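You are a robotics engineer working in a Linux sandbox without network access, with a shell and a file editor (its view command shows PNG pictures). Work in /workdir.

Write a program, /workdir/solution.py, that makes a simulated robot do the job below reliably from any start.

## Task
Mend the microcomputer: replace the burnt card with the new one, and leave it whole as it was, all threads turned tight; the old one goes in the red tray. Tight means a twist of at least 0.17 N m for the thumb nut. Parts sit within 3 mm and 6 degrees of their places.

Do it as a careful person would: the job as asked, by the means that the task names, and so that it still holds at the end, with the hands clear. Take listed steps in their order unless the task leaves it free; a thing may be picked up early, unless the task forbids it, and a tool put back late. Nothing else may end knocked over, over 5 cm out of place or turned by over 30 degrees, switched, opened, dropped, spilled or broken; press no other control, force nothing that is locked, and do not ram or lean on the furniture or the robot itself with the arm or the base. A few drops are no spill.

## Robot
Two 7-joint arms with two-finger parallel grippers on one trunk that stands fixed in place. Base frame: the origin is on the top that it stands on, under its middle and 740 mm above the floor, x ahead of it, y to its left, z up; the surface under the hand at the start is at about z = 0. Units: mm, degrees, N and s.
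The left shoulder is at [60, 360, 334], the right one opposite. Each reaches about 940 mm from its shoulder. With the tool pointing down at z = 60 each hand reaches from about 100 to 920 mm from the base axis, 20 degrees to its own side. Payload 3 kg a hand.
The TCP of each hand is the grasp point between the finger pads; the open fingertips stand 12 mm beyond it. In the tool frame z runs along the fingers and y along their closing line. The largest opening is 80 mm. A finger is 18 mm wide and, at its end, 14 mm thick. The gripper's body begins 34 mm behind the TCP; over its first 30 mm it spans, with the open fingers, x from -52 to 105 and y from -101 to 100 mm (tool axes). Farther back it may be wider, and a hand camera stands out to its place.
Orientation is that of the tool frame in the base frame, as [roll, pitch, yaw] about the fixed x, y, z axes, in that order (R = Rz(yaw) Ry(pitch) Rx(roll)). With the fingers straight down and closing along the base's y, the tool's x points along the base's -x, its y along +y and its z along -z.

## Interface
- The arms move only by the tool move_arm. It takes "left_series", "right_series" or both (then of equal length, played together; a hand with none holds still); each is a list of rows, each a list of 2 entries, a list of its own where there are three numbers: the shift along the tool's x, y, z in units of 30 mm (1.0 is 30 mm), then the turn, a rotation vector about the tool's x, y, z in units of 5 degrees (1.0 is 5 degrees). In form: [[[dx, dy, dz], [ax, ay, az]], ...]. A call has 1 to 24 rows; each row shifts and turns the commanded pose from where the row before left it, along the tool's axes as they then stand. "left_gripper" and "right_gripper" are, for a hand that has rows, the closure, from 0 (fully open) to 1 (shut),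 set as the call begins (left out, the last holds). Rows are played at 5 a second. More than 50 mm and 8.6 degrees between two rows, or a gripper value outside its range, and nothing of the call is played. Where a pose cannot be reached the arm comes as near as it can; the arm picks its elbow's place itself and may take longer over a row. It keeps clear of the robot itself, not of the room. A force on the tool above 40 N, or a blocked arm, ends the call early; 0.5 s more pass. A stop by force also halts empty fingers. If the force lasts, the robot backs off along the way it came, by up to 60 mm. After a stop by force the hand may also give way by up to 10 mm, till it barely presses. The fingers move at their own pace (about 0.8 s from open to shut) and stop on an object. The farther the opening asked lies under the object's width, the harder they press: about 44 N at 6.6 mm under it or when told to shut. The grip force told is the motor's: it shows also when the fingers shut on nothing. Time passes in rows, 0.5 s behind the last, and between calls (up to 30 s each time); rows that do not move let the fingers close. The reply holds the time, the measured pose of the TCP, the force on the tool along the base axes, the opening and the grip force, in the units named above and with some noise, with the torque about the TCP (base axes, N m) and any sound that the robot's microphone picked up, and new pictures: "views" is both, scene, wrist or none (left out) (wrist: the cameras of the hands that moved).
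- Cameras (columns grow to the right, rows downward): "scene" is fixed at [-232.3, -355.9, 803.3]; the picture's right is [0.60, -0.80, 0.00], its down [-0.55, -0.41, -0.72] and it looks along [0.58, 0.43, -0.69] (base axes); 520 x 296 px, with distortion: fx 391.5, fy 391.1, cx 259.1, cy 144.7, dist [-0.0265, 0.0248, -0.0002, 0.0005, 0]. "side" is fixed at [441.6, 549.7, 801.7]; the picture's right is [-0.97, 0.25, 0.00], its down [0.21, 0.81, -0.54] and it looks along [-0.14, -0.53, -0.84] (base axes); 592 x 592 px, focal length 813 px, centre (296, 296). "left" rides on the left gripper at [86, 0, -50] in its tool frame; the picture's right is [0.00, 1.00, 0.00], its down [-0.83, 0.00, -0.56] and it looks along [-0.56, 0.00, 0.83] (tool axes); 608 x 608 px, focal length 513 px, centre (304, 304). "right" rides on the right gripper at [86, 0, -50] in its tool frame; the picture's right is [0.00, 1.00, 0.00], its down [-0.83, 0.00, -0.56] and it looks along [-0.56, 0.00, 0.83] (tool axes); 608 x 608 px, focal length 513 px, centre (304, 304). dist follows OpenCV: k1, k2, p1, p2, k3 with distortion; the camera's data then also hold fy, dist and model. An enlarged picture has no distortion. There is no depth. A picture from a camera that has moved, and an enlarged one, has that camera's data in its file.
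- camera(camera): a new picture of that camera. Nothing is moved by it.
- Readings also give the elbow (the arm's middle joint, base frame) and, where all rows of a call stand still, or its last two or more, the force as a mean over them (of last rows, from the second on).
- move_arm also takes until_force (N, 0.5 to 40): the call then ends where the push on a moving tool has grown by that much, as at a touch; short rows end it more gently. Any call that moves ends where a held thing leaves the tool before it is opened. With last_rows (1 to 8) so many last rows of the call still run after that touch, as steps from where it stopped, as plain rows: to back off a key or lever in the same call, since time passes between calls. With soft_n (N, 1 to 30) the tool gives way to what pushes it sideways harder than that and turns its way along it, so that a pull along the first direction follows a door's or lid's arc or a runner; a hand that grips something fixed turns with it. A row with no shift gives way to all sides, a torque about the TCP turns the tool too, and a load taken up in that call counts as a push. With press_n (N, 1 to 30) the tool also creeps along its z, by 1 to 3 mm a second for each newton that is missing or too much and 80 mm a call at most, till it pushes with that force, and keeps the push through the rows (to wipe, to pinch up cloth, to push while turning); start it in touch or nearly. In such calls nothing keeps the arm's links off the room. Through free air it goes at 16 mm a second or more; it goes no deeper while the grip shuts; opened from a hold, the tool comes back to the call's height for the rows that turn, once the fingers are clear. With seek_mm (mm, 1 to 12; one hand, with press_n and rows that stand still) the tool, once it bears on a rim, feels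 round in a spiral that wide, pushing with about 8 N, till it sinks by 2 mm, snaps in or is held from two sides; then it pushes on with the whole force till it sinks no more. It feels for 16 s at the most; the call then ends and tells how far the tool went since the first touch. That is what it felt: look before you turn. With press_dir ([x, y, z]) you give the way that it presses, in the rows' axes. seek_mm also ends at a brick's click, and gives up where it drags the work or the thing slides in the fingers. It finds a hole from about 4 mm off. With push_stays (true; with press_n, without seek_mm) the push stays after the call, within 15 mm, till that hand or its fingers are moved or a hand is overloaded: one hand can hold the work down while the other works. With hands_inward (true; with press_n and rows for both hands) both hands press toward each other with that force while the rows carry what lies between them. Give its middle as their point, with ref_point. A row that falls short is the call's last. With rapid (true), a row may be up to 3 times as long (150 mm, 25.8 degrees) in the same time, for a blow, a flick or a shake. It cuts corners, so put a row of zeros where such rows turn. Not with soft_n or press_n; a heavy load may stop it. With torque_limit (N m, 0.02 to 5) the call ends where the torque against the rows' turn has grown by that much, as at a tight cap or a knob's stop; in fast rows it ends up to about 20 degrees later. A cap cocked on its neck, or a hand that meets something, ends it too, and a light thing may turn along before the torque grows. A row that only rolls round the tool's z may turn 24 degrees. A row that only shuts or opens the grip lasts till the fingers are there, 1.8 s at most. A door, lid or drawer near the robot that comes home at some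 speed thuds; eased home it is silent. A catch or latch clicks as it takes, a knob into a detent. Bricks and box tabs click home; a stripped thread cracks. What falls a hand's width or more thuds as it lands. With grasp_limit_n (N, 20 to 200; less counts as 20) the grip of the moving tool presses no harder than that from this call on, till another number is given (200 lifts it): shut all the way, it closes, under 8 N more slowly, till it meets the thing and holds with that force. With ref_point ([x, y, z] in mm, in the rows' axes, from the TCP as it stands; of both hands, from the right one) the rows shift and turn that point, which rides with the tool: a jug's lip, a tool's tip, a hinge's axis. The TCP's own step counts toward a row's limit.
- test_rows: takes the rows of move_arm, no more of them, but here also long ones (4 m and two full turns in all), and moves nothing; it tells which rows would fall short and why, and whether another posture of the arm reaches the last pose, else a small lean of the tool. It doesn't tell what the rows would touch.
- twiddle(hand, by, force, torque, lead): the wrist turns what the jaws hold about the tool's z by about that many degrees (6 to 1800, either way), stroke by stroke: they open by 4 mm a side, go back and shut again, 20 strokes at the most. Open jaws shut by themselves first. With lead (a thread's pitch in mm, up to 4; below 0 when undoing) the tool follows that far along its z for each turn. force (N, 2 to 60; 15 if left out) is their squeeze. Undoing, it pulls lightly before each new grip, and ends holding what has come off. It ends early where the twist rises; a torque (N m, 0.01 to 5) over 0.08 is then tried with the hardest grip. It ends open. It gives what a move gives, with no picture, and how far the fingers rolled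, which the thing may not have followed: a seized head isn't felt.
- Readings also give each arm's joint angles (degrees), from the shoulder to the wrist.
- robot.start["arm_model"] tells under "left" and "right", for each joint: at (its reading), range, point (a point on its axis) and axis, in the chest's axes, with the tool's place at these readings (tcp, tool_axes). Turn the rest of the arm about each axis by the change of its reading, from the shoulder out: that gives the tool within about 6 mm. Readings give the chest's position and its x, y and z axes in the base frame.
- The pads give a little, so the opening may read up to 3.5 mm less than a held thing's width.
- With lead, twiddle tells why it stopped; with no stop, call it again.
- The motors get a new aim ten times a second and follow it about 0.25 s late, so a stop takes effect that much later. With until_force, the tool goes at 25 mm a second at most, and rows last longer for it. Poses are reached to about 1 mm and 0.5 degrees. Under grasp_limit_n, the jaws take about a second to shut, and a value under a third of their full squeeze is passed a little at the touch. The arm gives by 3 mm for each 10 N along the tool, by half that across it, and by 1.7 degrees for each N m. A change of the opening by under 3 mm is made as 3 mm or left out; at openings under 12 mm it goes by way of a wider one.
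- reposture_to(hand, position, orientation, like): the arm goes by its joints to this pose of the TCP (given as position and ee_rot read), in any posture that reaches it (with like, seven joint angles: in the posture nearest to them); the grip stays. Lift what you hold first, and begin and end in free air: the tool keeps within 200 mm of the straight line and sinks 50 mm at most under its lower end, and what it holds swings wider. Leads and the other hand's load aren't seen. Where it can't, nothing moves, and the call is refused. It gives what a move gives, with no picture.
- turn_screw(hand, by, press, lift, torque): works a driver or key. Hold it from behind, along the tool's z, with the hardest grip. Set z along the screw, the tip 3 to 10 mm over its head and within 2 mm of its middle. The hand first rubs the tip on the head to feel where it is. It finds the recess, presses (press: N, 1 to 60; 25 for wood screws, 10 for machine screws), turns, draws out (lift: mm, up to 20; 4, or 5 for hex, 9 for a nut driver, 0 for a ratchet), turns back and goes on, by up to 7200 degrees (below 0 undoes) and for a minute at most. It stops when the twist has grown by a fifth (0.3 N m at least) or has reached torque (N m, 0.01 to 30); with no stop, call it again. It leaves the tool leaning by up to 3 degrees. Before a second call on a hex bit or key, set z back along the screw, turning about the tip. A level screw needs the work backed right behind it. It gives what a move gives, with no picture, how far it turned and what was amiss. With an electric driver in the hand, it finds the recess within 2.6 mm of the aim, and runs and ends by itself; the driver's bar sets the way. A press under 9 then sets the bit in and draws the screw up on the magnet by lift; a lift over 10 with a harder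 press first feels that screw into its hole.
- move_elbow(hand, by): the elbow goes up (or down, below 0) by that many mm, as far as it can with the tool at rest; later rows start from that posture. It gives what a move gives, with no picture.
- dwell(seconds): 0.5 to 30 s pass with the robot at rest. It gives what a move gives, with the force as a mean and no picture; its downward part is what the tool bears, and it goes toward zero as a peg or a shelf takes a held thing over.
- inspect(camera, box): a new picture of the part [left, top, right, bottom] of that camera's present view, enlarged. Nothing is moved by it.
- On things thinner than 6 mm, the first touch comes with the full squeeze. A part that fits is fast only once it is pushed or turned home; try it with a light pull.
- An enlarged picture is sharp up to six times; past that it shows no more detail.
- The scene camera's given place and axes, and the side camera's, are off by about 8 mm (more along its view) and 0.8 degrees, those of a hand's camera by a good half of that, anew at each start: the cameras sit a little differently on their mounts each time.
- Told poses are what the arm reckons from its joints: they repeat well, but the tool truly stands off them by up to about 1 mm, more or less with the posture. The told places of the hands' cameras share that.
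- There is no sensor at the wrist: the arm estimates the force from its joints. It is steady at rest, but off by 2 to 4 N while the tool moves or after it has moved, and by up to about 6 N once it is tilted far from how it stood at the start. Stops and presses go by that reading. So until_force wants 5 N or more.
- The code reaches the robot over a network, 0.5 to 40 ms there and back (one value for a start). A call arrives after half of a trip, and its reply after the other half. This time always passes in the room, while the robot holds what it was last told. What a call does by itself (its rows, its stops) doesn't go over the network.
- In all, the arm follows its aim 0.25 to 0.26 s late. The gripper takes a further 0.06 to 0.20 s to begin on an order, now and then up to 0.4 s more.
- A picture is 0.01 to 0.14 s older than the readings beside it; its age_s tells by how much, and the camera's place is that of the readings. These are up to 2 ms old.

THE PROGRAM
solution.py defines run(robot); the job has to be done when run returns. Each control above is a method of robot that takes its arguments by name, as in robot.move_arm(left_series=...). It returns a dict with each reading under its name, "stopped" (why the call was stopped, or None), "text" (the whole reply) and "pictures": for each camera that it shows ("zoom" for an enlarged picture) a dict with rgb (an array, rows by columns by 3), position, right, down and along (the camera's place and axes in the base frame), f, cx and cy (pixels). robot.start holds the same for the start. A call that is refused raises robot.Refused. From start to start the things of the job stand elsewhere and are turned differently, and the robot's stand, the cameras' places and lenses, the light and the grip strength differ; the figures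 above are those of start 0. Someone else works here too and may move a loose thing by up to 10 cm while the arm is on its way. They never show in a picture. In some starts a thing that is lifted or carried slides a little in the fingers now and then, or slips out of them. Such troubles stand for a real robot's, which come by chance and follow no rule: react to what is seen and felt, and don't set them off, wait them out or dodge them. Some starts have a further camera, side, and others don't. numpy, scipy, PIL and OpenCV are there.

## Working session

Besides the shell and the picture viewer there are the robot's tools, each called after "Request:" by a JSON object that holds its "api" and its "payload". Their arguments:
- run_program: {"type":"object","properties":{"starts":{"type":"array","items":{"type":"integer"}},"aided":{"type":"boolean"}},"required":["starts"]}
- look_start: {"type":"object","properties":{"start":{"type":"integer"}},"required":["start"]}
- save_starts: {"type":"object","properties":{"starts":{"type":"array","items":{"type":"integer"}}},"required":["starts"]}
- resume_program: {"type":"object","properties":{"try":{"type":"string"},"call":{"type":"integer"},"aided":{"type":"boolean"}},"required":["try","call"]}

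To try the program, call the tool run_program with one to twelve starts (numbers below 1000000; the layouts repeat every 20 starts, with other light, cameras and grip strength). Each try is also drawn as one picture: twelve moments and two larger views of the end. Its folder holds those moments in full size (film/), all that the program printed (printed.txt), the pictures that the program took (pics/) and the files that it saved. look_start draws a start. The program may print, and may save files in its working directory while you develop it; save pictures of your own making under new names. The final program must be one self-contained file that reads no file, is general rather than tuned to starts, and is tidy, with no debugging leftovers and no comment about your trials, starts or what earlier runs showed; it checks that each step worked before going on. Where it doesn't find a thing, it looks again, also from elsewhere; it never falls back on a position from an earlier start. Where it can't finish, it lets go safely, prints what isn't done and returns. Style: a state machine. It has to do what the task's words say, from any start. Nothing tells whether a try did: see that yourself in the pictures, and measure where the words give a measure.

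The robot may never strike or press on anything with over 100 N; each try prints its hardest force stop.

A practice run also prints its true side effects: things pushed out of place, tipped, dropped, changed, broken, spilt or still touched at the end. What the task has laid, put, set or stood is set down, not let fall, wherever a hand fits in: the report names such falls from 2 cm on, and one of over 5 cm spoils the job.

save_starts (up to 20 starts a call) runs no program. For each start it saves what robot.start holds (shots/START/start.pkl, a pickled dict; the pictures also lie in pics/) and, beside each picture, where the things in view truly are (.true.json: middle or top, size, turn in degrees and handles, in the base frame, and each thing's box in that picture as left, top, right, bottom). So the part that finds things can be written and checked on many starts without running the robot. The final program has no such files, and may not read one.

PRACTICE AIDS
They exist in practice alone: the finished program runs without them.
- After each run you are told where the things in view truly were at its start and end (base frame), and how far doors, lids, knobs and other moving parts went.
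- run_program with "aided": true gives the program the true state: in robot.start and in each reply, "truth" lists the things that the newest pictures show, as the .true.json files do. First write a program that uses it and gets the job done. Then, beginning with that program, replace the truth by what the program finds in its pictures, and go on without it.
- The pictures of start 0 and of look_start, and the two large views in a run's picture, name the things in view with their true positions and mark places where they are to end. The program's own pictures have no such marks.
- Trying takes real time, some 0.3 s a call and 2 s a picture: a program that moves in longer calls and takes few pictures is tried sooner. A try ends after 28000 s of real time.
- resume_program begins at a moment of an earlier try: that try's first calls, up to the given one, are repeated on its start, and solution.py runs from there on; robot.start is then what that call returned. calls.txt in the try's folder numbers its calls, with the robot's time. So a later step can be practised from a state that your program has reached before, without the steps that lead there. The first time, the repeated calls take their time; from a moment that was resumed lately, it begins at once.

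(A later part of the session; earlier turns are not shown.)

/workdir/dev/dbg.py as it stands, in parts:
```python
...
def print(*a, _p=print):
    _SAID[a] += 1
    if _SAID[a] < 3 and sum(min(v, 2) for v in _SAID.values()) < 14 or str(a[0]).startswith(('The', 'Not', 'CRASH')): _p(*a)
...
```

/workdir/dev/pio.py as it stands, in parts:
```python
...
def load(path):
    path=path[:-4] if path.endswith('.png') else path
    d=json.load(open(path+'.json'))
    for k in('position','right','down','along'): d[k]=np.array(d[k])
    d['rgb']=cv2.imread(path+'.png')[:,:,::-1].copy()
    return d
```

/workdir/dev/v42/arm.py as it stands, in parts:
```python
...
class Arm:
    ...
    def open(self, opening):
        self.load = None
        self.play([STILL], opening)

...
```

Request:
{"api": "run_program", "payload": {"starts": [182,183,184,185,186,187,188,189,190,191,192,193]}}

```text
start 182: the program ran to its end; ended at 814 s after 447 calls; force stops 0; side effects: none; picture: runs/042_start182/film.png
truly, at the start (base frame, mm): cage lid middle [280.0, 90.0, 115.0], turned -90.0 degrees; processor card middle [280.0, 132.0, 66.0], turned -90.0 degrees; new card middle [241.0, 236.0, 41.0], turned -92.0 degrees; program card middle [280.0, 76.0, 66.0], turned -90.0 degrees; serial card middle [280.0, 48.0, 66.0], turned -90.0 degrees; thumb nut middle [280.0, 162.0, 114.0], turned -90.0 degrees; thumb nut middle [280.0, 18.0, 114.0], turned -90.0 degrees; burnt card middle [280.0, 104.0, 66.0], turned -90.0 degrees; red tray top [213.0, -75.0, 4.0], turned 79.0 degrees; leaflet middle [616.0, 37.0, 133.0], turned -100.0 degrees; leaflet middle [640.0, -420.0, 133.0], turned -90.0 degrees; white rig board middle [423.0, -260.0, 11.0], turned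 -88.0 degrees; red rig board middle [333.0, -260.0, 11.0], turned -93.0 degrees; card stand middle [241.0, 237.0, 22.0], turned -92.0 degrees
truly, at the end (base frame, mm): cage lid middle [279.0, 91.0, 115.0], turned -90.0 degrees; processor card middle [279.0, 133.0, 66.0], turned -90.0 degrees; new card middle [279.0, 105.0, 66.0], turned -90.0 degrees; program card middle [279.0, 77.0, 66.0], turned -90.0 degrees; serial card middle [279.0, 49.0, 66.0], turned -90.0 degrees; thumb nut middle [279.0, 163.0, 114.0], turned -136.0 degrees; thumb nut middle [279.0, 19.0, 114.0], turned -126.0 degrees; burnt card middle [220.0, -74.0, 7.0], turned -1.0 degrees; red tray top [213.0, -75.0, 4.0], turned 79.0 degrees; white kit box left side middle [159.0, -1032.0, 2.0], turned to 0.0 degrees (shut 90.0, open 0.0); white kit box left front ear middle [61.0, -1032.0, 2.0], turned to -0.0 degrees (shut 90.0, open 0.0); pink chip case middle [267.0, -954.0, 10.0], turned -95.0 degrees; black cartridge middle [270.0, -876.0, 9.0], turned -84.0 degrees; white kit box left back ear middle [254.0, -1032.0, 2.0], turned to 0.0 degrees (shut 90.0, open 0.0); white kit box middle [159.0, -1140.0, 2.0], turned -90.0 degrees; white kit box front wall middle [63.0, -1140.0, 2.0], turned to -0.0 degrees (shut 90.0, open 0.0)
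truly, parts that move: white kit box left side turns from 90 (shut) to 0 (open) degrees: 0 at the start, 0 to 0 on the way, 0 at the end; white kit box left front ear turns from 90 (shut) to 0 (open) degrees: -0 at the start, -0 to -0 on the way, -0 at the end; white kit box left back ear turns from 90 (shut) to 0 (open) degrees: 0 at the start, 0 to 0 on the way, 0 at the end; white kit box front wall turns from 90 (shut) to 0 (open) degrees: -0 at the start, -0 to -0 on the way, -0 at the end
The microcomputer is mended.

start 183: the program ran to its end; ended at 811 s after 452 calls; force stops 0; side effects: none; picture: runs/042_start183/film.png
truly, at the start (base frame, mm): cage lid middle [230.0, -10.0, 115.0], turned -90.0 degrees; new card middle [178.0, 128.0, 41.0], turned -95.0 degrees; thumb nut middle [230.0, 62.0, 114.0], turned -90.0 degrees; thumb nut middle [230.0, -82.0, 114.0], turned -90.0 degrees; red tray top [195.0, -215.0, 4.0], turned 98.0 degrees; leaflet middle [570.0, 14.0, 133.0], turned -84.0 degrees; leaflet middle [590.0, -520.0, 133.0], turned -90.0 degrees; white rig board middle [373.0, -360.0, 11.0], turned -88.0 degrees
truly, at the end (base frame, mm): cage lid middle [227.0, -13.0, 115.0], turned -87.0 degrees; new card middle [226.0, 2.0, 66.0], turned -87.0 degrees; program card middle [227.0, -26.0, 66.0], turned -88.0 degrees; serial card middle [228.0, -54.0, 66.0], turned -88.0 degrees; thumb nut middle [223.0, 60.0, 114.0], turned -158.0 degrees; thumb nut middle [230.0, -84.0, 114.0], turned 155.0 degrees; burnt card middle [200.0, -229.0, 7.0], turned -61.0 degrees; red tray top [195.0, -215.0, 4.0], turned 98.0 degrees; black cartridge middle [220.0, -976.0, 9.0], turned -84.0 degrees; pink chip case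 middle [217.0, -1054.0, 10.0], turned -95.0 degrees; white kit box left side middle [108.0, -1132.0, 2.0], turned to 0.0 degrees (shut 90.0, open 0.0); white kit box left back ear middle [203.0, -1132.0, 2.0], turned to 0.0 degrees (shut 90.0, open 0.0)
truly, parts that move: white kit box left side turns from 90 (shut) to 0 (open) degrees: 0 at the start, 0 to 0 on the way, 0 at the end; white kit box left back ear turns from 90 (shut) to 0 (open) degrees: 0 at the start, 0 to 0 on the way, 0 at the end
lay the burnt card in the tray: something was in the way of the burnt card
The microcomputer is mended.

start 184: the program ran to its end; ended at 909 s after 485 calls; force stops 0; side effects: none; picture: runs/042_start184/film.png
truly, at the start (base frame, mm): cage lid middle [280.0, -10.0, 115.0], turned -90.0 degrees; processor card middle [280.0, 32.0, 66.0], turned -90.0 degrees; new card middle [180.0, 170.0, 41.0], turned -76.0 degrees; program card middle [280.0, -24.0, 66.0], turned -90.0 degrees; serial card middle [280.0, -52.0, 66.0], turned -90.0 degrees; thumb nut middle [280.0, 62.0, 114.0], turned -90.0 degrees; thumb nut middle [280.0, -82.0, 114.0], turned -90.0 degrees; burnt card middle [280.0, 4.0, 66.0], turned -90.0 degrees; red tray top [230.0, -189.0, 4.0], turned 70.0 degrees; leaflet middle [525.0, 114.0, 133.0], turned -106.0 degrees; white rig board middle [423.0, -360.0, 11.0], turned -88.0 degrees; leaflet middle [640.0, -520.0, 133.0], turned -90.0 degrees; red rig board middle [333.0, -360.0, 11.0], turned -93.0 degrees; red tray middle [230.0, -189.0, 13.0], turned -110.0 degrees; rig base middle [355.0, -520.0, 48.0], turned -90.0 degrees; card cage middle [280.0, -10.0, 58.0], turned -90.0 degrees
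truly, at the end (base frame, mm): cage lid middle [279.0, -10.0, 115.0], turned -90.0 degrees; processor card middle [279.0, 33.0, 66.0], turned -90.0 degrees; new card middle [279.0, 5.0, 66.0], turned -90.0 degrees; program card middle [279.0, -23.0, 66.0], turned -90.0 degrees; serial card middle [278.0, -51.0, 66.0], turned -90.0 degrees; thumb nut middle [279.0, 63.0, 114.0], turned -133.0 degrees; thumb nut middle [278.0, -81.0, 114.0], turned -123.0 degrees; burnt card middle [220.0, -197.0, 7.0], turned -139.0 degrees; red tray top [230.0, -189.0, 4.0], turned 70.0 degrees; black cartridge middle [270.0, -976.0, 9.0], turned -84.0 degrees; pink chip case middle [267.0, -1054.0, 10.0], turned -95.0 degrees; white kit box left side middle [159.0, -1132.0, 2.0], turned to 0.0 degrees (shut 90.0, open 0.0); white kit box left front ear middle [61.0, -1132.0, 2.0], turned to -0.0 degrees (shut 90.0, open 0.0)
truly, parts that move: white kit box left side turns from 90 (shut) to 0 (open) degrees: 0 at the start, 0 to 0 on the way, 0 at the end; white kit box left front ear turns from 90 (shut) to 0 (open) degrees: -0 at the start, -0 to -0 on the way, -0 at the end
put the lid aside: the lid slipped out of the fingers
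The microcomputer is mended.

start 185: the program ran to its end; ended at 809 s after 450 calls; force stops 0; side effects: none; picture: runs/042_start185/film.png
truly, at the start (base frame, mm): cage lid middle [230.0, -10.0, 115.0], turned -90.0 degrees; processor card middle [230.0, 32.0, 66.0], turned -90.0 degrees; new card middle [195.0, 158.0, 41.0], turned -74.0 degrees; program card middle [230.0, -24.0, 66.0], turned -90.0 degrees; serial card middle [230.0, -52.0, 66.0], turned -90.0 degrees; thumb nut middle [230.0, 62.0, 114.0], turned -90.0 degrees; thumb nut middle [230.0, -82.0, 114.0], turned -90.0 degrees; burnt card middle [230.0, 4.0, 66.0], turned -90.0 degrees; red tray top [259.0, -207.0, 4.0], turned 124.0 degrees; leaflet middle [544.0, 1.0, 133.0], turned -86.0 degrees; leaflet middle [590.0, -520.0, 133.0], turned -90.0 degrees; white rig board middle [373.0, -360.0, 11.0], turned -88.0 degrees; red rig board middle [283.0, -360.0, 11.0], turned -93.0 degrees
truly, at the end (base frame, mm): cage lid middle [230.0, -11.0, 115.0], turned -90.0 degrees; processor card middle [230.0, 31.0, 66.0], turned -90.0 degrees; new card middle [230.0, 3.0, 66.0], turned -90.0 degrees; program card middle [230.0, -25.0, 66.0], turned -90.0 degrees; serial card middle [230.0, -53.0, 66.0], turned -90.0 degrees; thumb nut middle [230.0, 61.0, 114.0], turned 152.0 degrees; thumb nut middle [230.0, -83.0, 114.0], turned 148.0 degrees; burnt card middle [253.0, -218.0, 7.0], turned -124.0 degrees; red tray top [260.0, -207.0, 4.0], turned 124.0 degrees; black cartridge middle [220.0, -976.0, 9.0], turned -84.0 degrees; pink chip case middle [217.0, -1054.0, 10.0], turned -95.0 degrees; white kit box left side middle [109.0, -1132.0, 2.0], turned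 to 0.0 degrees (shut 90.0, open 0.0); white kit box left back ear middle [204.0, -1132.0, 2.0], turned to 0.0 degrees (shut 90.0, open 0.0)
truly, parts that move: white kit box left side turns from 90 (shut) to 0 (open) degrees: 0 at the start, 0 to 0 on the way, 0 at the end; white kit box left back ear turns from 90 (shut) to 0 (open) degrees: 0 at the start, 0 to 0 on the way, 0 at the end
set the left nut on its stud: the left nut is not where it was
The microcomputer is mended.

start 186: the program ran to its end; ended at 847 s after 457 calls; force stops 0; side effects: none; picture: runs/042_start186/film.png
truly, at the start (base frame, mm): cage lid middle [280.0, -10.0, 115.0], turned -90.0 degrees; processor card middle [280.0, 32.0, 66.0], turned -90.0 degrees; new card middle [157.0, 144.0, 41.0], turned -77.0 degrees; program card middle [280.0, -24.0, 66.0], turned -90.0 degrees; serial card middle [280.0, -52.0, 66.0], turned -90.0 degrees; thumb nut middle [280.0, 62.0, 114.0], turned -90.0 degrees; thumb nut middle [280.0, -82.0, 114.0], turned -90.0 degrees; burnt card middle [280.0, 4.0, 66.0], turned -90.0 degrees; red tray top [324.0, -213.0, 4.0], turned 91.0 degrees; white rig board middle [423.0, -360.0, 11.0], turned -88.0 degrees; leaflet middle [640.0, -520.0, 133.0], turned -90.0 degrees; red rig board middle [333.0, -360.0, 11.0], turned -93.0 degrees; leaflet middle [602.0, -50.0, 133.0], turned -102.0 degrees; red tray middle [324.0, -213.0, 13.0], turned -89.0 degrees; nylon spacer middle [261.0, -307.0, 8.0], turned -90.0 degrees; nylon spacer middle [257.0, -350.0, 8.0], turned -90.0 degrees
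truly, at the end (base frame, mm): cage lid middle [280.0, -11.0, 115.0], turned -89.0 degrees; processor card middle [279.0, 31.0, 66.0], turned -89.0 degrees; new card middle [279.0, 3.0, 66.0], turned -89.0 degrees; program card middle [280.0, -25.0, 66.0], turned -89.0 degrees; serial card middle [280.0, -53.0, 66.0], turned -89.0 degrees; thumb nut middle [279.0, 62.0, 114.0], turned -171.0 degrees; thumb nut middle [281.0, -82.0, 114.0], turned -117.0 degrees; burnt card middle [319.0, -223.0, 7.0], turned -120.0 degrees; red tray top [324.0, -213.0, 4.0], turned 91.0 degrees; black cartridge middle [270.0, -976.0, 9.0], turned -84.0 degrees; pink chip case middle [267.0, -1054.0, 10.0], turned -95.0 degrees; white kit box left side middle [159.0, -1132.0, 2.0], turned to 0.0 degrees (shut 90.0, open 0.0); white kit box left front ear middle [61.0, -1132.0, 2.0], turned to -0.0 degrees (shut 90.0, open 0.0)
truly, parts that move: white kit box left side turns from 90 (shut) to 0 (open) degrees: 0 at the start, 0 to 0 on the way, 0 at the end; white kit box left front ear turns from 90 (shut) to 0 (open) degrees: -0 at the start, -0 to -0 on the way, -0 at the end
set the left nut on its stud: the left nut is not where it was
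The microcomputer is mended.

start 187: the program ran to its end; ended at 811 s after 440 calls; force stops 0; side effects: none; picture: runs/042_start187/film.png
truly, at the start (base frame, mm): cage lid middle [280.0, 90.0, 115.0], turned -90.0 degrees; processor card middle [280.0, 132.0, 66.0], turned -90.0 degrees; new card middle [156.0, 141.0, 41.0], turned -102.0 degrees; program card middle [280.0, 76.0, 66.0], turned -90.0 degrees; serial card middle [280.0, 48.0, 66.0], turned -90.0 degrees; thumb nut middle [280.0, 162.0, 114.0], turned -90.0 degrees; thumb nut middle [280.0, 18.0, 114.0], turned -90.0 degrees; burnt card middle [280.0, 104.0, 66.0], turned -90.0 degrees; red tray top [249.0, -94.0, 4.0], turned 98.0 degrees; leaflet middle [637.0, 73.0, 133.0], turned -92.0 degrees; white rig board middle [423.0, -260.0, 11.0], turned -88.0 degrees; leaflet middle [640.0, -420.0, 133.0], turned -90.0 degrees; card cage middle [280.0, 90.0, 58.0], turned -90.0 degrees
truly, at the end (base frame, mm): cage lid middle [279.0, 91.0, 115.0], turned -90.0 degrees; processor card middle [279.0, 132.0, 66.0], turned -90.0 degrees; new card middle [279.0, 104.0, 66.0], turned -90.0 degrees; program card middle [279.0, 76.0, 66.0], turned -90.0 degrees; serial card middle [280.0, 48.0, 66.0], turned -90.0 degrees; thumb nut middle [279.0, 162.0, 114.0], turned -160.0 degrees; thumb nut middle [280.0, 18.0, 114.0], turned -145.0 degrees; burnt card middle [245.0, -102.0, 7.0], turned -144.0 degrees; red tray top [249.0, -94.0, 4.0], turned 98.0 degrees; white kit box left side middle [159.0, -1032.0, 2.0], turned to 0.0 degrees (shut 90.0, open 0.0); white kit box left front ear middle [61.0, -1032.0, 2.0], turned to -0.0 degrees (shut 90.0, open 0.0);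 pink chip case middle [267.0, -954.0, 10.0], turned -95.0 degrees; black cartridge middle [270.0, -876.0, 9.0], turned -84.0 degrees; white kit box left back ear middle [254.0, -1032.0, 2.0], turned to 0.0 degrees (shut 90.0, open 0.0); white kit box middle [159.0, -1140.0, 2.0], turned -90.0 degrees; white kit box front wall middle [63.0, -1140.0, 2.0], turned to -0.0 degrees (shut 90.0, open 0.0)
truly, parts that move: white kit box left side turns from 90 (shut) to 0 (open) degrees: 0 at the start, 0 to 0 on the way, 0 at the end; white kit box left back ear turns from 90 (shut) to 0 (open) degrees: 0 at the start, 0 to 0 on the way, 0 at the end; white kit box left front ear turns from 90 (shut) to 0 (open) degrees: -0 at the start, -0 to -0 on the way, -0 at the end; white kit box front wall turns from 90 (shut) to 0 (open) degrees: -0 at the start, -0 to -0 on the way, -0 at the end
The microcomputer is mended.

start 188: the program ran to its end; ended at 819 s after 437 calls; force stops 0; side effects: none; picture: runs/042_start188/film.png
truly, at the start (base frame, mm): cage lid middle [230.0, -60.0, 115.0], turned -90.0 degrees; new card middle [139.0, 103.0, 41.0], turned -106.0 degrees; thumb nut middle [230.0, 12.0, 114.0], turned -90.0 degrees; thumb nut middle [230.0, -132.0, 114.0], turned -90.0 degrees; red tray top [206.0, -231.0, 4.0], turned 80.0 degrees; leaflet middle [494.0, -38.0, 133.0], turned -105.0 degrees; leaflet middle [590.0, -570.0, 133.0], turned -90.0 degrees; white rig board middle [373.0, -410.0, 11.0], turned -88.0 degrees; red rig board middle [283.0, -410.0, 11.0], turned -93.0 degrees; rig base middle [305.0, -570.0, 48.0], turned -90.0 degrees; nylon spacer middle [211.0, -443.0, 8.0], turned -90.0 degrees; nylon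 spacer middle [207.0, -400.0, 8.0], turned -90.0 degrees; nylon spacer middle [211.0, -357.0, 8.0], turned -90.0 degrees; nylon spacer middle [207.0, -486.0, 8.0], turned -90.0 degrees; brass thumb nut middle [209.0, -541.0, 9.0], turned -90.0 degrees; card cage middle [230.0, -60.0, 58.0], turned -90.0 degrees
truly, at the end (base frame, mm): cage lid middle [226.0, -61.0, 115.0], turned -89.0 degrees; new card middle [225.0, -46.0, 66.0], turned -89.0 degrees; program card middle [226.0, -74.0, 66.0], turned -89.0 degrees; serial card middle [226.0, -102.0, 66.0], turned -89.0 degrees; thumb nut middle [224.0, 12.0, 114.0], turned -155.0 degrees; thumb nut middle [227.0, -132.0, 114.0], turned -41.0 degrees; burnt card middle [207.0, -244.0, 9.0], turned -81.0 degrees; red tray top [206.0, -231.0, 4.0], turned 80.0 degrees; black cartridge middle [220.0, -1026.0, 9.0], turned -84.0 degrees; pink chip case middle [217.0, -1104.0, 10.0], turned -95.0 degrees
The microcomputer is mended.

start 189: the program ran to its end; ended at 850 s after 456 calls; force stops 0; side effects: none; picture: runs/042_start189/film.png
truly, at the start (base frame, mm): cage lid middle [180.0, 40.0, 115.0], turned -90.0 degrees; processor card middle [180.0, 82.0, 66.0], turned -90.0 degrees; new card middle [198.0, 198.0, 41.0], turned -109.0 degrees; program card middle [180.0, 26.0, 66.0], turned -90.0 degrees; serial card middle [180.0, -2.0, 66.0], turned -90.0 degrees; thumb nut middle [180.0, 112.0, 114.0], turned -90.0 degrees; thumb nut middle [180.0, -32.0, 114.0], turned -90.0 degrees; burnt card middle [180.0, 54.0, 66.0], turned -90.0 degrees; red tray top [161.0, -127.0, 4.0], turned 100.0 degrees; leaflet middle [426.0, 9.0, 133.0], turned -94.0 degrees; white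 rig board middle [323.0, -310.0, 11.0], turned -88.0 degrees; leaflet middle [540.0, -470.0, 133.0], turned -90.0 degrees
truly, at the end (base frame, mm): cage lid middle [178.0, 43.0, 115.0], turned -90.0 degrees; processor card middle [178.0, 84.0, 66.0], turned -90.0 degrees; new card middle [178.0, 56.0, 66.0], turned -90.0 degrees; program card middle [178.0, 28.0, 66.0], turned -90.0 degrees; serial card middle [178.0, 0.0, 66.0], turned -90.0 degrees; thumb nut middle [178.0, 114.0, 114.0], turned -141.0 degrees; thumb nut middle [178.0, -30.0, 114.0], turned -132.0 degrees; burnt card middle [170.0, -143.0, 7.0], turned -73.0 degrees; red tray top [161.0, -127.0, 4.0], turned 100.0 degrees; black cartridge middle [170.0, -926.0, 9.0], turned -84.0 degrees; pink chip case middle [167.0, -1004.0, 10.0], turned -95.0 degrees; white kit box left back ear middle [154.0, -1082.0, 2.0], turned to 0.0 degrees (shut 90.0, open 0.0); white kit box left side middle [59.0, -1082.0, 2.0], turned to 0.0 degrees (shut 90.0, open 0.0); teal t-shirt middle [205.0, 740.0, 24.0], its own corners (two of the hem, then the upper outer ends) [[220.0, 731.0, 28.0], [13.0, 774.0, 2.0], [135.0, 842.0, 1.0], [215.0, 838.0, 69.0]], the middle of its top edge [137.0, 893.0, 24.0], 21% lying open; white kit box left lid wing middle [248.0, -1092.0, 2.0], turned to 0.0 degrees (shut 90.0, open 0.0); white kit box left front ear middle [-39.0, -1082.0, 2.0], turned to -0.0 degrees (shut 90.0, open 0.0)
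truly, parts that move: white kit box left back ear turns from 90 (shut) to 0 (open) degrees: 0 at the start, 0 to 0 on the way, 0 at the end; white kit box left side turns from 90 (shut) to 0 (open) degrees: 0 at the start, 0 to 0 on the way, 0 at the end; white kit box left lid wing turns from 90 (shut) to 0 (open) degrees: 0 at the start, 0 to 0 on the way, 0 at the end; white kit box left front ear turns from 90 (shut) to 0 (open) degrees: -0 at the start, -0 to -0 on the way, -0 at the end
put the lid aside: the lid slipped out of the fingers
lay the burnt card in the tray: something was in the way of the burnt card
set the right nut on its stud: the right nut is not where it was
The microcomputer is mended.

start 190: the program ran to its end; ended at 811 s after 440 calls; force stops 0; side effects: none; picture: runs/042_start190/film.png
truly, at the start (base frame, mm): cage lid middle [280.0, 90.0, 115.0], turned -90.0 degrees; processor card middle [280.0, 132.0, 66.0], turned -90.0 degrees; new card middle [144.0, 150.0, 41.0], turned -61.0 degrees; program card middle [280.0, 76.0, 66.0], turned -90.0 degrees; serial card middle [280.0, 48.0, 66.0], turned -90.0 degrees; thumb nut middle [280.0, 162.0, 114.0], turned -90.0 degrees; thumb nut middle [280.0, 18.0, 114.0], turned -90.0 degrees; burnt card middle [280.0, 104.0, 66.0], turned -90.0 degrees; red tray top [174.0, -77.0, 4.0], turned 93.0 degrees; leaflet middle [527.0, 119.0, 133.0], turned -86.0 degrees; white rig board middle [423.0, -260.0, 11.0], turned -88.0 degrees; red rig board middle [333.0, -260.0, 11.0], turned -93.0 degrees; leaflet middle [640.0, -420.0, 133.0], turned -90.0 degrees
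truly, at the end (base frame, mm): cage lid middle [277.0, 88.0, 115.0], turned -91.0 degrees; processor card middle [278.0, 131.0, 66.0], turned -91.0 degrees; new card middle [277.0, 103.0, 66.0], turned -91.0 degrees; program card middle [277.0, 75.0, 66.0], turned -91.0 degrees; serial card middle [277.0, 47.0, 66.0], turned -91.0 degrees; thumb nut middle [278.0, 161.0, 114.0], turned -167.0 degrees; thumb nut middle [276.0, 17.0, 114.0], turned -17.0 degrees; burnt card middle [175.0, -94.0, 7.0], turned -86.0 degrees; red tray top [174.0, -78.0, 4.0], turned 93.0 degrees; white kit box left side middle [159.0, -1032.0, 2.0], turned to 0.0 degrees (shut 90.0, open 0.0); white kit box left front ear middle [61.0, -1032.0, 2.0], turned to -0.0 degrees (shut 90.0, open 0.0); pink chip case middle [267.0, -954.0, 10.0], turned -95.0 degrees; black cartridge middle [270.0, -876.0, 9.0], turned -84.0 degrees; white kit box left back ear middle [254.0, -1032.0, 2.0], turned to 0.0 degrees (shut 90.0, open 0.0); white kit box middle [159.0, -1140.0, 2.0], turned -90.0 degrees; white kit box front wall middle [63.0, -1140.0, 2.0], turned to -0.0 degrees (shut 90.0, open 0.0)
truly, parts that move: white kit box left side turns from 90 (shut) to 0 (open) degrees: 0 at the start, 0 to 0 on the way, 0 at the end; white kit box left front ear turns from 90 (shut) to 0 (open) degrees: -0 at the start, -0 to -0 on the way, -0 at the end; white kit box left back ear turns from 90 (shut) to 0 (open) degrees: 0 at the start, 0 to 0 on the way, 0 at the end; white kit box front wall turns from 90 (shut) to 0 (open) degrees: -0 at the start, -0 to -0 on the way, -0 at the end
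The microcomputer is mended.

start 191: the program ran to its end; ended at 816 s after 452 calls; force stops 0; side effects: none; picture: runs/042_start191/film.png
truly, at the start (base frame, mm): cage lid middle [280.0, -10.0, 115.0], turned -90.0 degrees; processor card middle [280.0, 32.0, 66.0], turned -90.0 degrees; new card middle [309.0, 138.0, 41.0], turned -113.0 degrees; program card middle [280.0, -24.0, 66.0], turned -90.0 degrees; serial card middle [280.0, -52.0, 66.0], turned -90.0 degrees; thumb nut middle [280.0, 62.0, 114.0], turned -90.0 degrees; thumb nut middle [280.0, -82.0, 114.0], turned -90.0 degrees; burnt card middle [280.0, 4.0, 66.0], turned -90.0 degrees; red tray top [306.0, -196.0, 4.0], turned 97.0 degrees; leaflet middle [549.0, -6.0, 133.0], turned -102.0 degrees; leaflet middle [640.0, -520.0, 133.0], turned -90.0 degrees; white rig board middle [423.0, -360.0, 11.0], turned -88.0 degrees; red rig board middle [333.0, -360.0, 11.0], turned -93.0 degrees; card stand middle [309.0, 138.0, 22.0], turned -113.0 degrees; rig base middle [355.0, -520.0, 48.0], turned -90.0 degrees
truly, at the end (base frame, mm): cage lid middle [278.0, -10.0, 115.0], turned -92.0 degrees; processor card middle [279.0, 32.0, 66.0], turned -92.0 degrees; new card middle [278.0, 4.0, 66.0], turned -92.0 degrees; program card middle [278.0, -24.0, 66.0], turned -92.0 degrees; serial card middle [277.0, -52.0, 66.0], turned -92.0 degrees; thumb nut middle [280.0, 62.0, 114.0], turned 175.0 degrees; thumb nut middle [276.0, -82.0, 114.0], turned -60.0 degrees; burnt card middle [300.0, -206.0, 7.0], turned -124.0 degrees; red tray top [306.0, -196.0, 4.0], turned 97.0 degrees; black cartridge middle [270.0, -976.0, 9.0], turned -84.0 degrees; pink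 chip case middle [267.0, -1054.0, 10.0], turned -95.0 degrees; white kit box left side middle [158.0, -1132.0, 2.0], turned to 0.0 degrees (shut 90.0, open 0.0); white kit box left front ear middle [60.0, -1132.0, 2.0], turned to -0.0 degrees (shut 90.0, open 0.0)
truly, parts that move: white kit box left side turns from 90 (shut) to 0 (open) degrees: 0 at the start, 0 to 0 on the way, 0 at the end; white kit box left front ear turns from 90 (shut) to 0 (open) degrees: -0 at the start, -0 to -0 on the way, -0 at the end
The microcomputer is mended.

start 192: the program ran to its end; ended at 810 s after 441 calls; force stops 0; side effects: none; picture: runs/042_start192/film.png
truly, at the start (base frame, mm): cage lid middle [230.0, 40.0, 115.0], turned -90.0 degrees; processor card middle [230.0, 82.0, 66.0], turned -90.0 degrees; new card middle [269.0, 215.0, 41.0], turned -66.0 degrees; program card middle [230.0, 26.0, 66.0], turned -90.0 degrees; serial card middle [230.0, -2.0, 66.0], turned -90.0 degrees; thumb nut middle [230.0, 112.0, 114.0], turned -90.0 degrees; thumb nut middle [230.0, -32.0, 114.0], turned -90.0 degrees; burnt card middle [230.0, 54.0, 66.0], turned -90.0 degrees; red tray top [247.0, -162.0, 4.0], turned 0.0 degrees; leaflet middle [501.0, 22.0, 133.0], turned -106.0 degrees; leaflet middle [590.0, -470.0, 133.0], turned -90.0 degrees; white rig board middle [373.0, -310.0, 11.0], turned -88.0 degrees
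truly, at the end (base frame, mm): cage lid middle [229.0, 41.0, 115.0], turned -90.0 degrees; processor card middle [229.0, 83.0, 66.0], turned -90.0 degrees; new card middle [229.0, 55.0, 66.0], turned -90.0 degrees; program card middle [229.0, 27.0, 66.0], turned -90.0 degrees; serial card middle [229.0, -1.0, 66.0], turned -90.0 degrees; thumb nut middle [229.0, 113.0, 114.0], turned -157.0 degrees; thumb nut middle [229.0, -31.0, 114.0], turned 172.0 degrees; burnt card middle [242.0, -169.0, 7.0], turned -116.0 degrees; red tray top [247.0, -162.0, 4.0], turned 0.0 degrees; black cartridge middle [220.0, -926.0, 9.0], turned -84.0 degrees; pink chip case middle [217.0, -1004.0, 10.0], turned -95.0 degrees; white kit box left side middle [109.0, -1082.0, 2.0], turned to 0.0 degrees (shut 90.0, open 0.0); white kit box left back ear middle [204.0, -1082.0, 2.0], turned to 0.0 degrees (shut 90.0, open 0.0); white kit box left front ear middle [11.0, -1082.0, 2.0], turned to -0.0 degrees (shut 90.0, open 0.0)
truly, parts that move: white kit box left side turns from 90 (shut) to 0 (open) degrees: 0 at the start, 0 to 0 on the way, 0 at the end; white kit box left back ear turns from 90 (shut) to 0 (open) degrees: 0 at the start, 0 to 0 on the way, 0 at the end; white kit box left front ear turns from 90 (shut) to 0 (open) degrees: -0 at the start, -0 to -0 on the way, -0 at the end
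The microcomputer is mended.

start 193: the program ran to its end; ended at 824 s after 452 calls; force stops 0; side effects: none; picture: runs/042_start193/film.png
truly, at the start (base frame, mm): cage lid middle [280.0, 40.0, 115.0], turned -90.0 degrees; new card middle [292.0, 207.0, 41.0], turned -72.0 degrees; program card middle [280.0, 26.0, 66.0], turned -90.0 degrees; thumb nut middle [280.0, 112.0, 114.0], turned -90.0 degrees; thumb nut middle [280.0, -32.0, 114.0], turned -90.0 degrees; red tray top [332.0, -161.0, 4.0], turned 86.0 degrees; leaflet middle [577.0, 145.0, 133.0], turned -71.0 degrees; white rig board middle [423.0, -310.0, 11.0], turned -88.0 degrees; red tray middle [332.0, -161.0, 13.0], turned -94.0 degrees; red rig board middle [333.0, -310.0, 11.0], turned -93.0 degrees; leaflet middle [640.0, -470.0, 133.0], turned -90.0 degrees; card stand middle [292.0, 207.0, 22.0], turned -72.0 degrees; card cage middle [280.0, 40.0, 58.0], turned -90.0 degrees; rig base middle [355.0, -470.0, 48.0], turned -90.0 degrees
truly, at the end (base frame, mm): cage lid middle [279.0, 40.0, 115.0], turned -90.0 degrees; new card middle [279.0, 55.0, 66.0], turned -91.0 degrees; program card middle [279.0, 27.0, 66.0], turned -91.0 degrees; serial card middle [278.0, -1.0, 66.0], turned -91.0 degrees; thumb nut middle [280.0, 113.0, 114.0], turned 120.0 degrees; thumb nut middle [278.0, -31.0, 114.0], turned 76.0 degrees; burnt card middle [327.0, -173.0, 7.0], turned -111.0 degrees; red tray top [332.0, -161.0, 4.0], turned 86.0 degrees; black cartridge middle [270.0, -926.0, 9.0], turned -84.0 degrees; white kit box left side middle [159.0, -1082.0, 2.0], turned to 0.0 degrees (shut 90.0, open 0.0); white kit box left front ear middle [61.0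, -1082.0, 2.0], turned to -0.0 degrees (shut 90.0, open 0.0); pink chip case middle [267.0, -1004.0, 10.0], turned -95.0 degrees; white kit box left back ear middle [254.0, -1082.0, 2.0], turned to 0.0 degrees (shut 90.0, open 0.0)
truly, parts that move: white kit box left side turns from 90 (shut) to 0 (open) degrees: 0 at the start, 0 to 0 on the way, 0 at the end; white kit box left front ear turns from 90 (shut) to 0 (open) degrees: -0 at the start, -0 to -0 on the way, -0 at the end; white kit box left back ear turns from 90 (shut) to 0 (open) degrees: 0 at the start, 0 to 0 on the way, 0 at the end
The microcomputer is mended.
```

View /workdir/runs/042_start188/film.png

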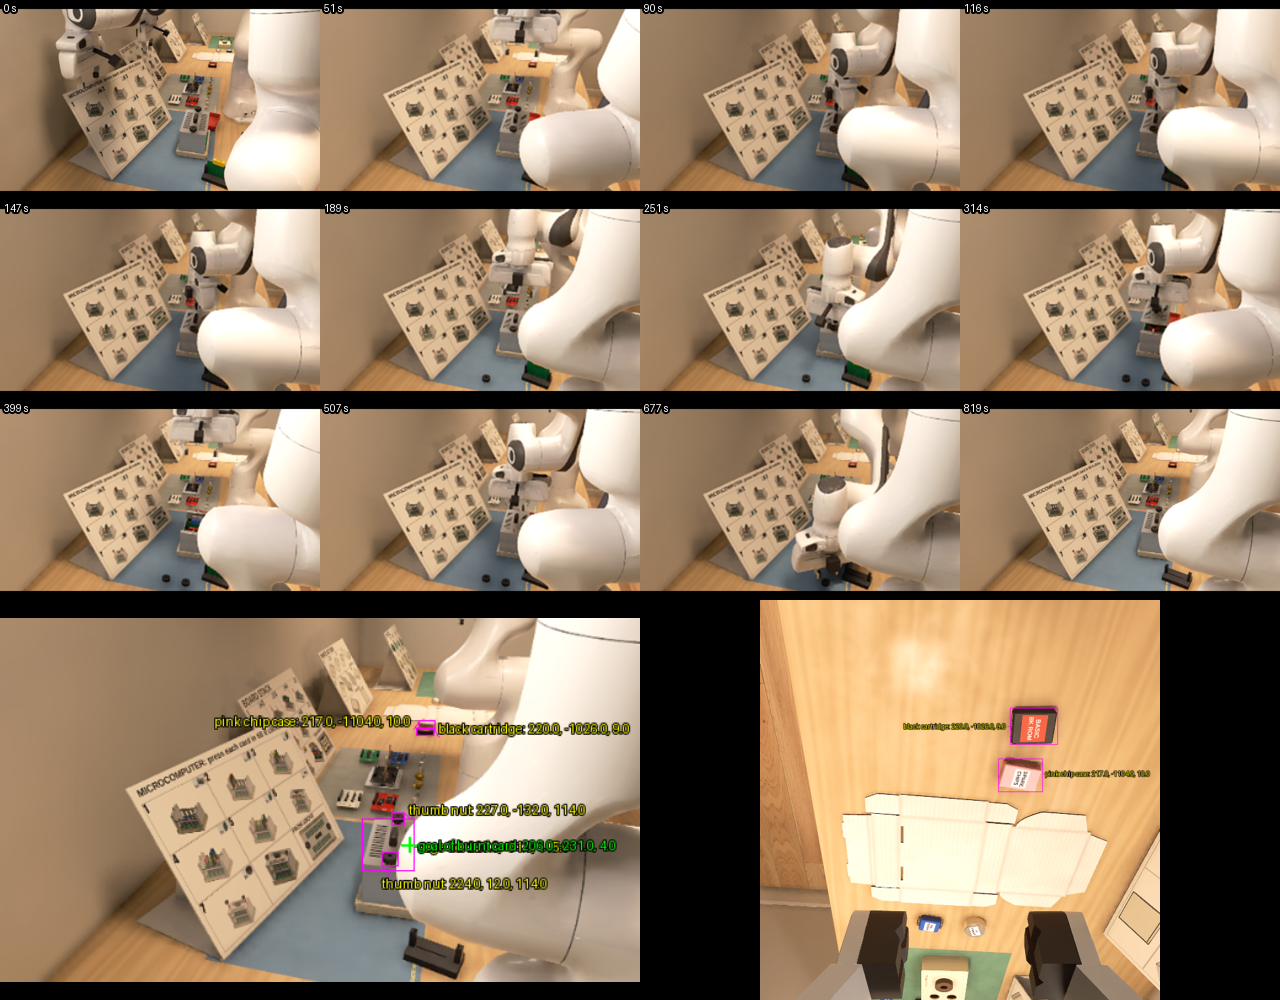

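```bash
cd /workdir/runs; ls 042_start183; head -c 1500 042_start183/calls.txt; echo; for s in 042_start1*; do echo $s $(grep -c "" $s/calls.txt) $(grep -c -i -E "crack|leant" $s/calls.txt) $(grep -c twiddle $s/calls.txt); done
```

```text
calls.txt
film
film.png
pics
printed.txt
solution.py
1 1.0 s move_arm
2 3.1 s move_arm
3 3.8 s move_arm
4 5.1 s move_arm
5 5.9 s reposture_to
6 9.8 s reposture_to
7 11.4 s reposture_to
8 11.5 s camera
9 12.7 s reposture_to
10 12.8 s camera
11 15.0 s reposture_to
12 15.0 s camera
13 16.2 s reposture_to
14 16.2 s camera
15 18.0 s reposture_to
16 18.0 s camera
17 45.7 s reposture_to
18 46.6 s move_arm
19 46.7 s camera
20 53.6 s move_arm
21 54.9 s move_arm
22 54.9 s camera
23 57.0 s move_arm
24 57.1 s camera
25 58.4 s move_arm
26 58.4 s camera
27 66.1 s move_arm
28 66.1 s camera
29 68.5 s move_arm
30 69.6 s move_arm
31 71.2 s move_arm
32 72.5 s move_arm
33 75.4 s move_arm
34 76.7 s move_arm
35 79.8 s move_arm
36 80.5 s move_arm
37 81.8 s move_arm
38 84.7 s move_arm
39 86.1 s move_arm
40 89.0 s move_arm
41 89.7 s move_arm
42 91.0 s move_arm
43 94.0 s move_arm
44 94.9 s move_arm
45 97.8 s move_arm
46 98.5 s move_arm
47 99.8 s move_arm
48 102.8 s move_arm
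49 104.2 s move_arm
50 107.1 s move_arm
51 107.8 s move_arm
52 109.1 s move_arm
53 112.2 s move_arm
54 113.4 s move_arm
55 114.4 s move_arm
56 117.3 s move_arm
57 118.0 s move_arm
58 119.1 s move_arm
59 122.0 s move_arm
60 123.3 s move_arm
61 124.2 s move_arm
62 127.2 s move_arm
63 127.9 s move_arm
64 129.2 s move_arm
65 132.2 s move_arm
66 133.4 s move_arm
67 134.4 s move_arm
68 137.3 s move_arm
69 138.0 s move_arm
70 139.3 s move_arm
71 142.2 s move_arm
72 144.0 s move_arm
73 145.3 s move_arm
74 145.3 s camera
75 146.4 s move_arm
76 150.0 s move_arm
77 151.2 s move_arm
78 152.5 s m
042_start182 447 0 4
042_start183 452 0 4
042_start184 485 0 4
042_start185 450 0 4
042_start186 457 0 4
042_start187 440 0 4
042_start188 437 0 4
042_start189 456 0 4
042_start190 440 0 4
042_start191 452 0 4
042_start192 441 0 4
042_start193 452 0 4
```

```bash
cd /workdir/dev; ./py <<'EOF'
import glob,re,cv2,numpy as np,json
def pics(run):
    calls=[int(l.split()[0]) for l in open(f'/workdir/runs/{run}/calls.txt') if l.strip().endswith('camera')]
    fs=sorted((f for f in glob.glob(f'/workdir/runs/{run}/pics/*.png') if '/000_' not in f),key=lambda f:int(f.split('/')[-1].split('_')[0]))
    return list(zip(calls,fs))
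ims=[]
for run,tray in (('042_start188',(206,-231)),('042_start183',(195,-215)),('042_start189',(161,-127))):
    sel=[]
    for c,f in pics(run):
        j=json.load(open(f[:-4]+'.json')); p=np.array(j['position']); a=np.array(j['along'])
        hit=p-a*p[2]/a[2]
        if np.linalg.norm(hit[:2]-tray)<75 and c>185: sel.append((c,f))
    print(run,[c for c,_ in sel])
    row=[cv2.putText(cv2.resize(cv2.imread(f),(380,380)),f'{run[-3:]} #{c}',(5,20),0,.7,(255,255,255),2) for c,f in sel[:4]]
    ims.append(np.hstack(row+[np.zeros((380,380,3),np.uint8)]*(4-len(row))))
cv2.imwrite('v.png',np.vstack(ims))
EOF
```

```text
042_start188 [195, 205, 282, 283, 291, 340, 348]
042_start183 [194, 200]
042_start189 [198, 204, 302, 303, 311, 368]
```

View /workdir/dev/v.png

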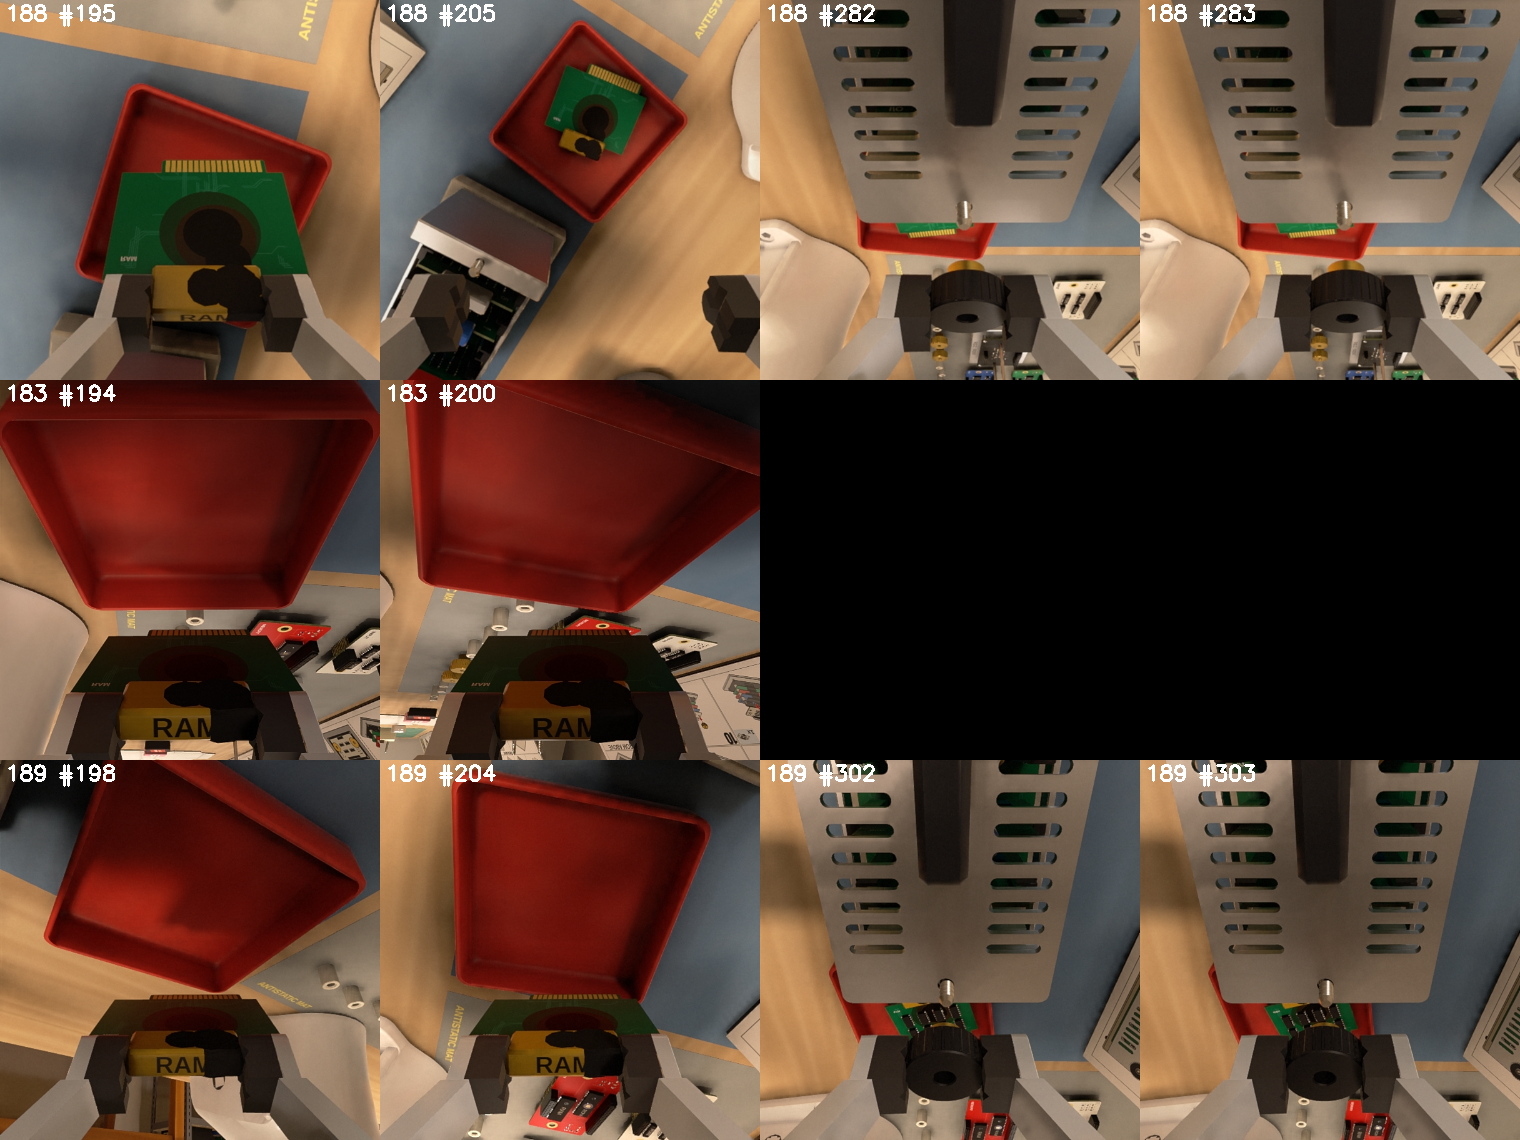

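```bash
cd /workdir/runs; grep -l "in the way of the burnt card" 0{23,25,28,30,36,37,38}_*/log.txt; for f in $(grep -l "in the way of the burnt card" 0{28,30,36,37}_*/log.txt); do echo $f; grep -B9 -m1 "in the way of the burnt card" $f | grep -E "lay \[|#[0-9]+ t|red tray" | cut -c1-175; done; sed -n 186,212p 042_start183/calls.txt | tr '\n' ';'
```

```text
028_start135/log.txt
036_start163/log.txt
038_start6/log.txt
028_start135/log.txt
    lay [133.42 -186.09 58.87 | 180.00 20.00 114.37]
  #195 t355.8 L go<rise<travel p[178.6 1.7 200.5] y-90.4 F[-1.8, 1.5, -1.1] T0.08 w35.0 q[83, -3, -9, 141, -7, 66, -11] 
  #196 t358.5 L travel<scrap p[134.0 -186.3 114.6] y-65.4 F[-2.3, 2.8, 0.0] T0.09 w35.0 q[101, 19, -18, 138, -6, 3, 25] 
  #197 t359.6 L go<descend<travel p[133.0 -185.9 104.2] y-65.6 F[-2.5, 1.3, 0.2] T0.08 w35.0 q[100, 21, -17, 138, -5, 1, 25] 
    refit red tray [139.47 -198.76 -0.00 | 0.00 0.00 24.46] share 0.57 [0.79]
    AT red tray [ 139.5 -198.8    4. ] yaw 24.5 tilt 0.0
  #199 t361.7 L feel<lower<scrap p[134.4 -185.8 76.7] y-65.5 F[-2.1, 1.5, 1.0] T0.03 w35.0 q[98, 25, -15, 137, -5, -1, 25] stops so far: 1 | stopped in row 8 (left hand): the 
036_start163/log.txt
    lay [195.39 -197.96 55.06 | 180.00 25.00 87.44]
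  #191 t343.4 L go<rise<travel p[230.0 -0.8 200.1] y-89.6 F[0.3, 1.1, -2.3] T0.2 w35.1 q[67, 0, 1, 138, -9, 66, -15] 
  #192 t345.9 L travel<scrap p[196.3 -198.7 156.0] y-92.4 F[-0.4, 0.9, 0.9] T0.14 w35.1 q[62, 16, 16, 136, 26, 4, -41] 
  #193 t348.8 L go<descend<travel p[194.3 -197.9 99.8] y-92.4 F[-1.2, -0.2, 0.1] T0.26 w35.1 q[58, 25, 20, 135, 27, -3, -44] 
    refit red tray [195.82 -216.00 0.00 | 0.00 0.00 7.43] share 0.69 [0.78]
    AT red tray [ 195.8 -216.     4. ] yaw 7.4 tilt 0.0
  #195 t350.1 L feel<lower<scrap p[194.8 -198.5 96.2] y-92.5 F[-1.9, -6.1, 2.0] T0.44 w35.1 q[60, 25, 18, 134, 27, -2, -43] stopped in row 3 (left hand): the force on the tool
186 343.6 s move_arm;187 345.1 s move_arm;188 347.2 s move_arm;189 352.3 s move_arm;190 352.3 s camera;191 353.7 s move_arm;192 356.4 s move_arm;193 358.2 s move_arm;194 358.2 s camera;195 360.2 s move_arm;196 364.3 s move_arm;197 364.4 s camera;198 366.2 s move_arm;199 367.5 s move_arm;200 367.6 s camera;201 369.8 s move_arm;202 372.5 s move_arm;203 373.4 s move_arm;204 374.5 s move_arm;205 375.5 s move_arm;206 377.9 s move_arm;207 377.9 s camera;208 380.0 s move_arm;209 380.1 s camera;210 394.1 s move_arm;211 395.1 s move_elbow;212 397.9 s reposture_to;
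```

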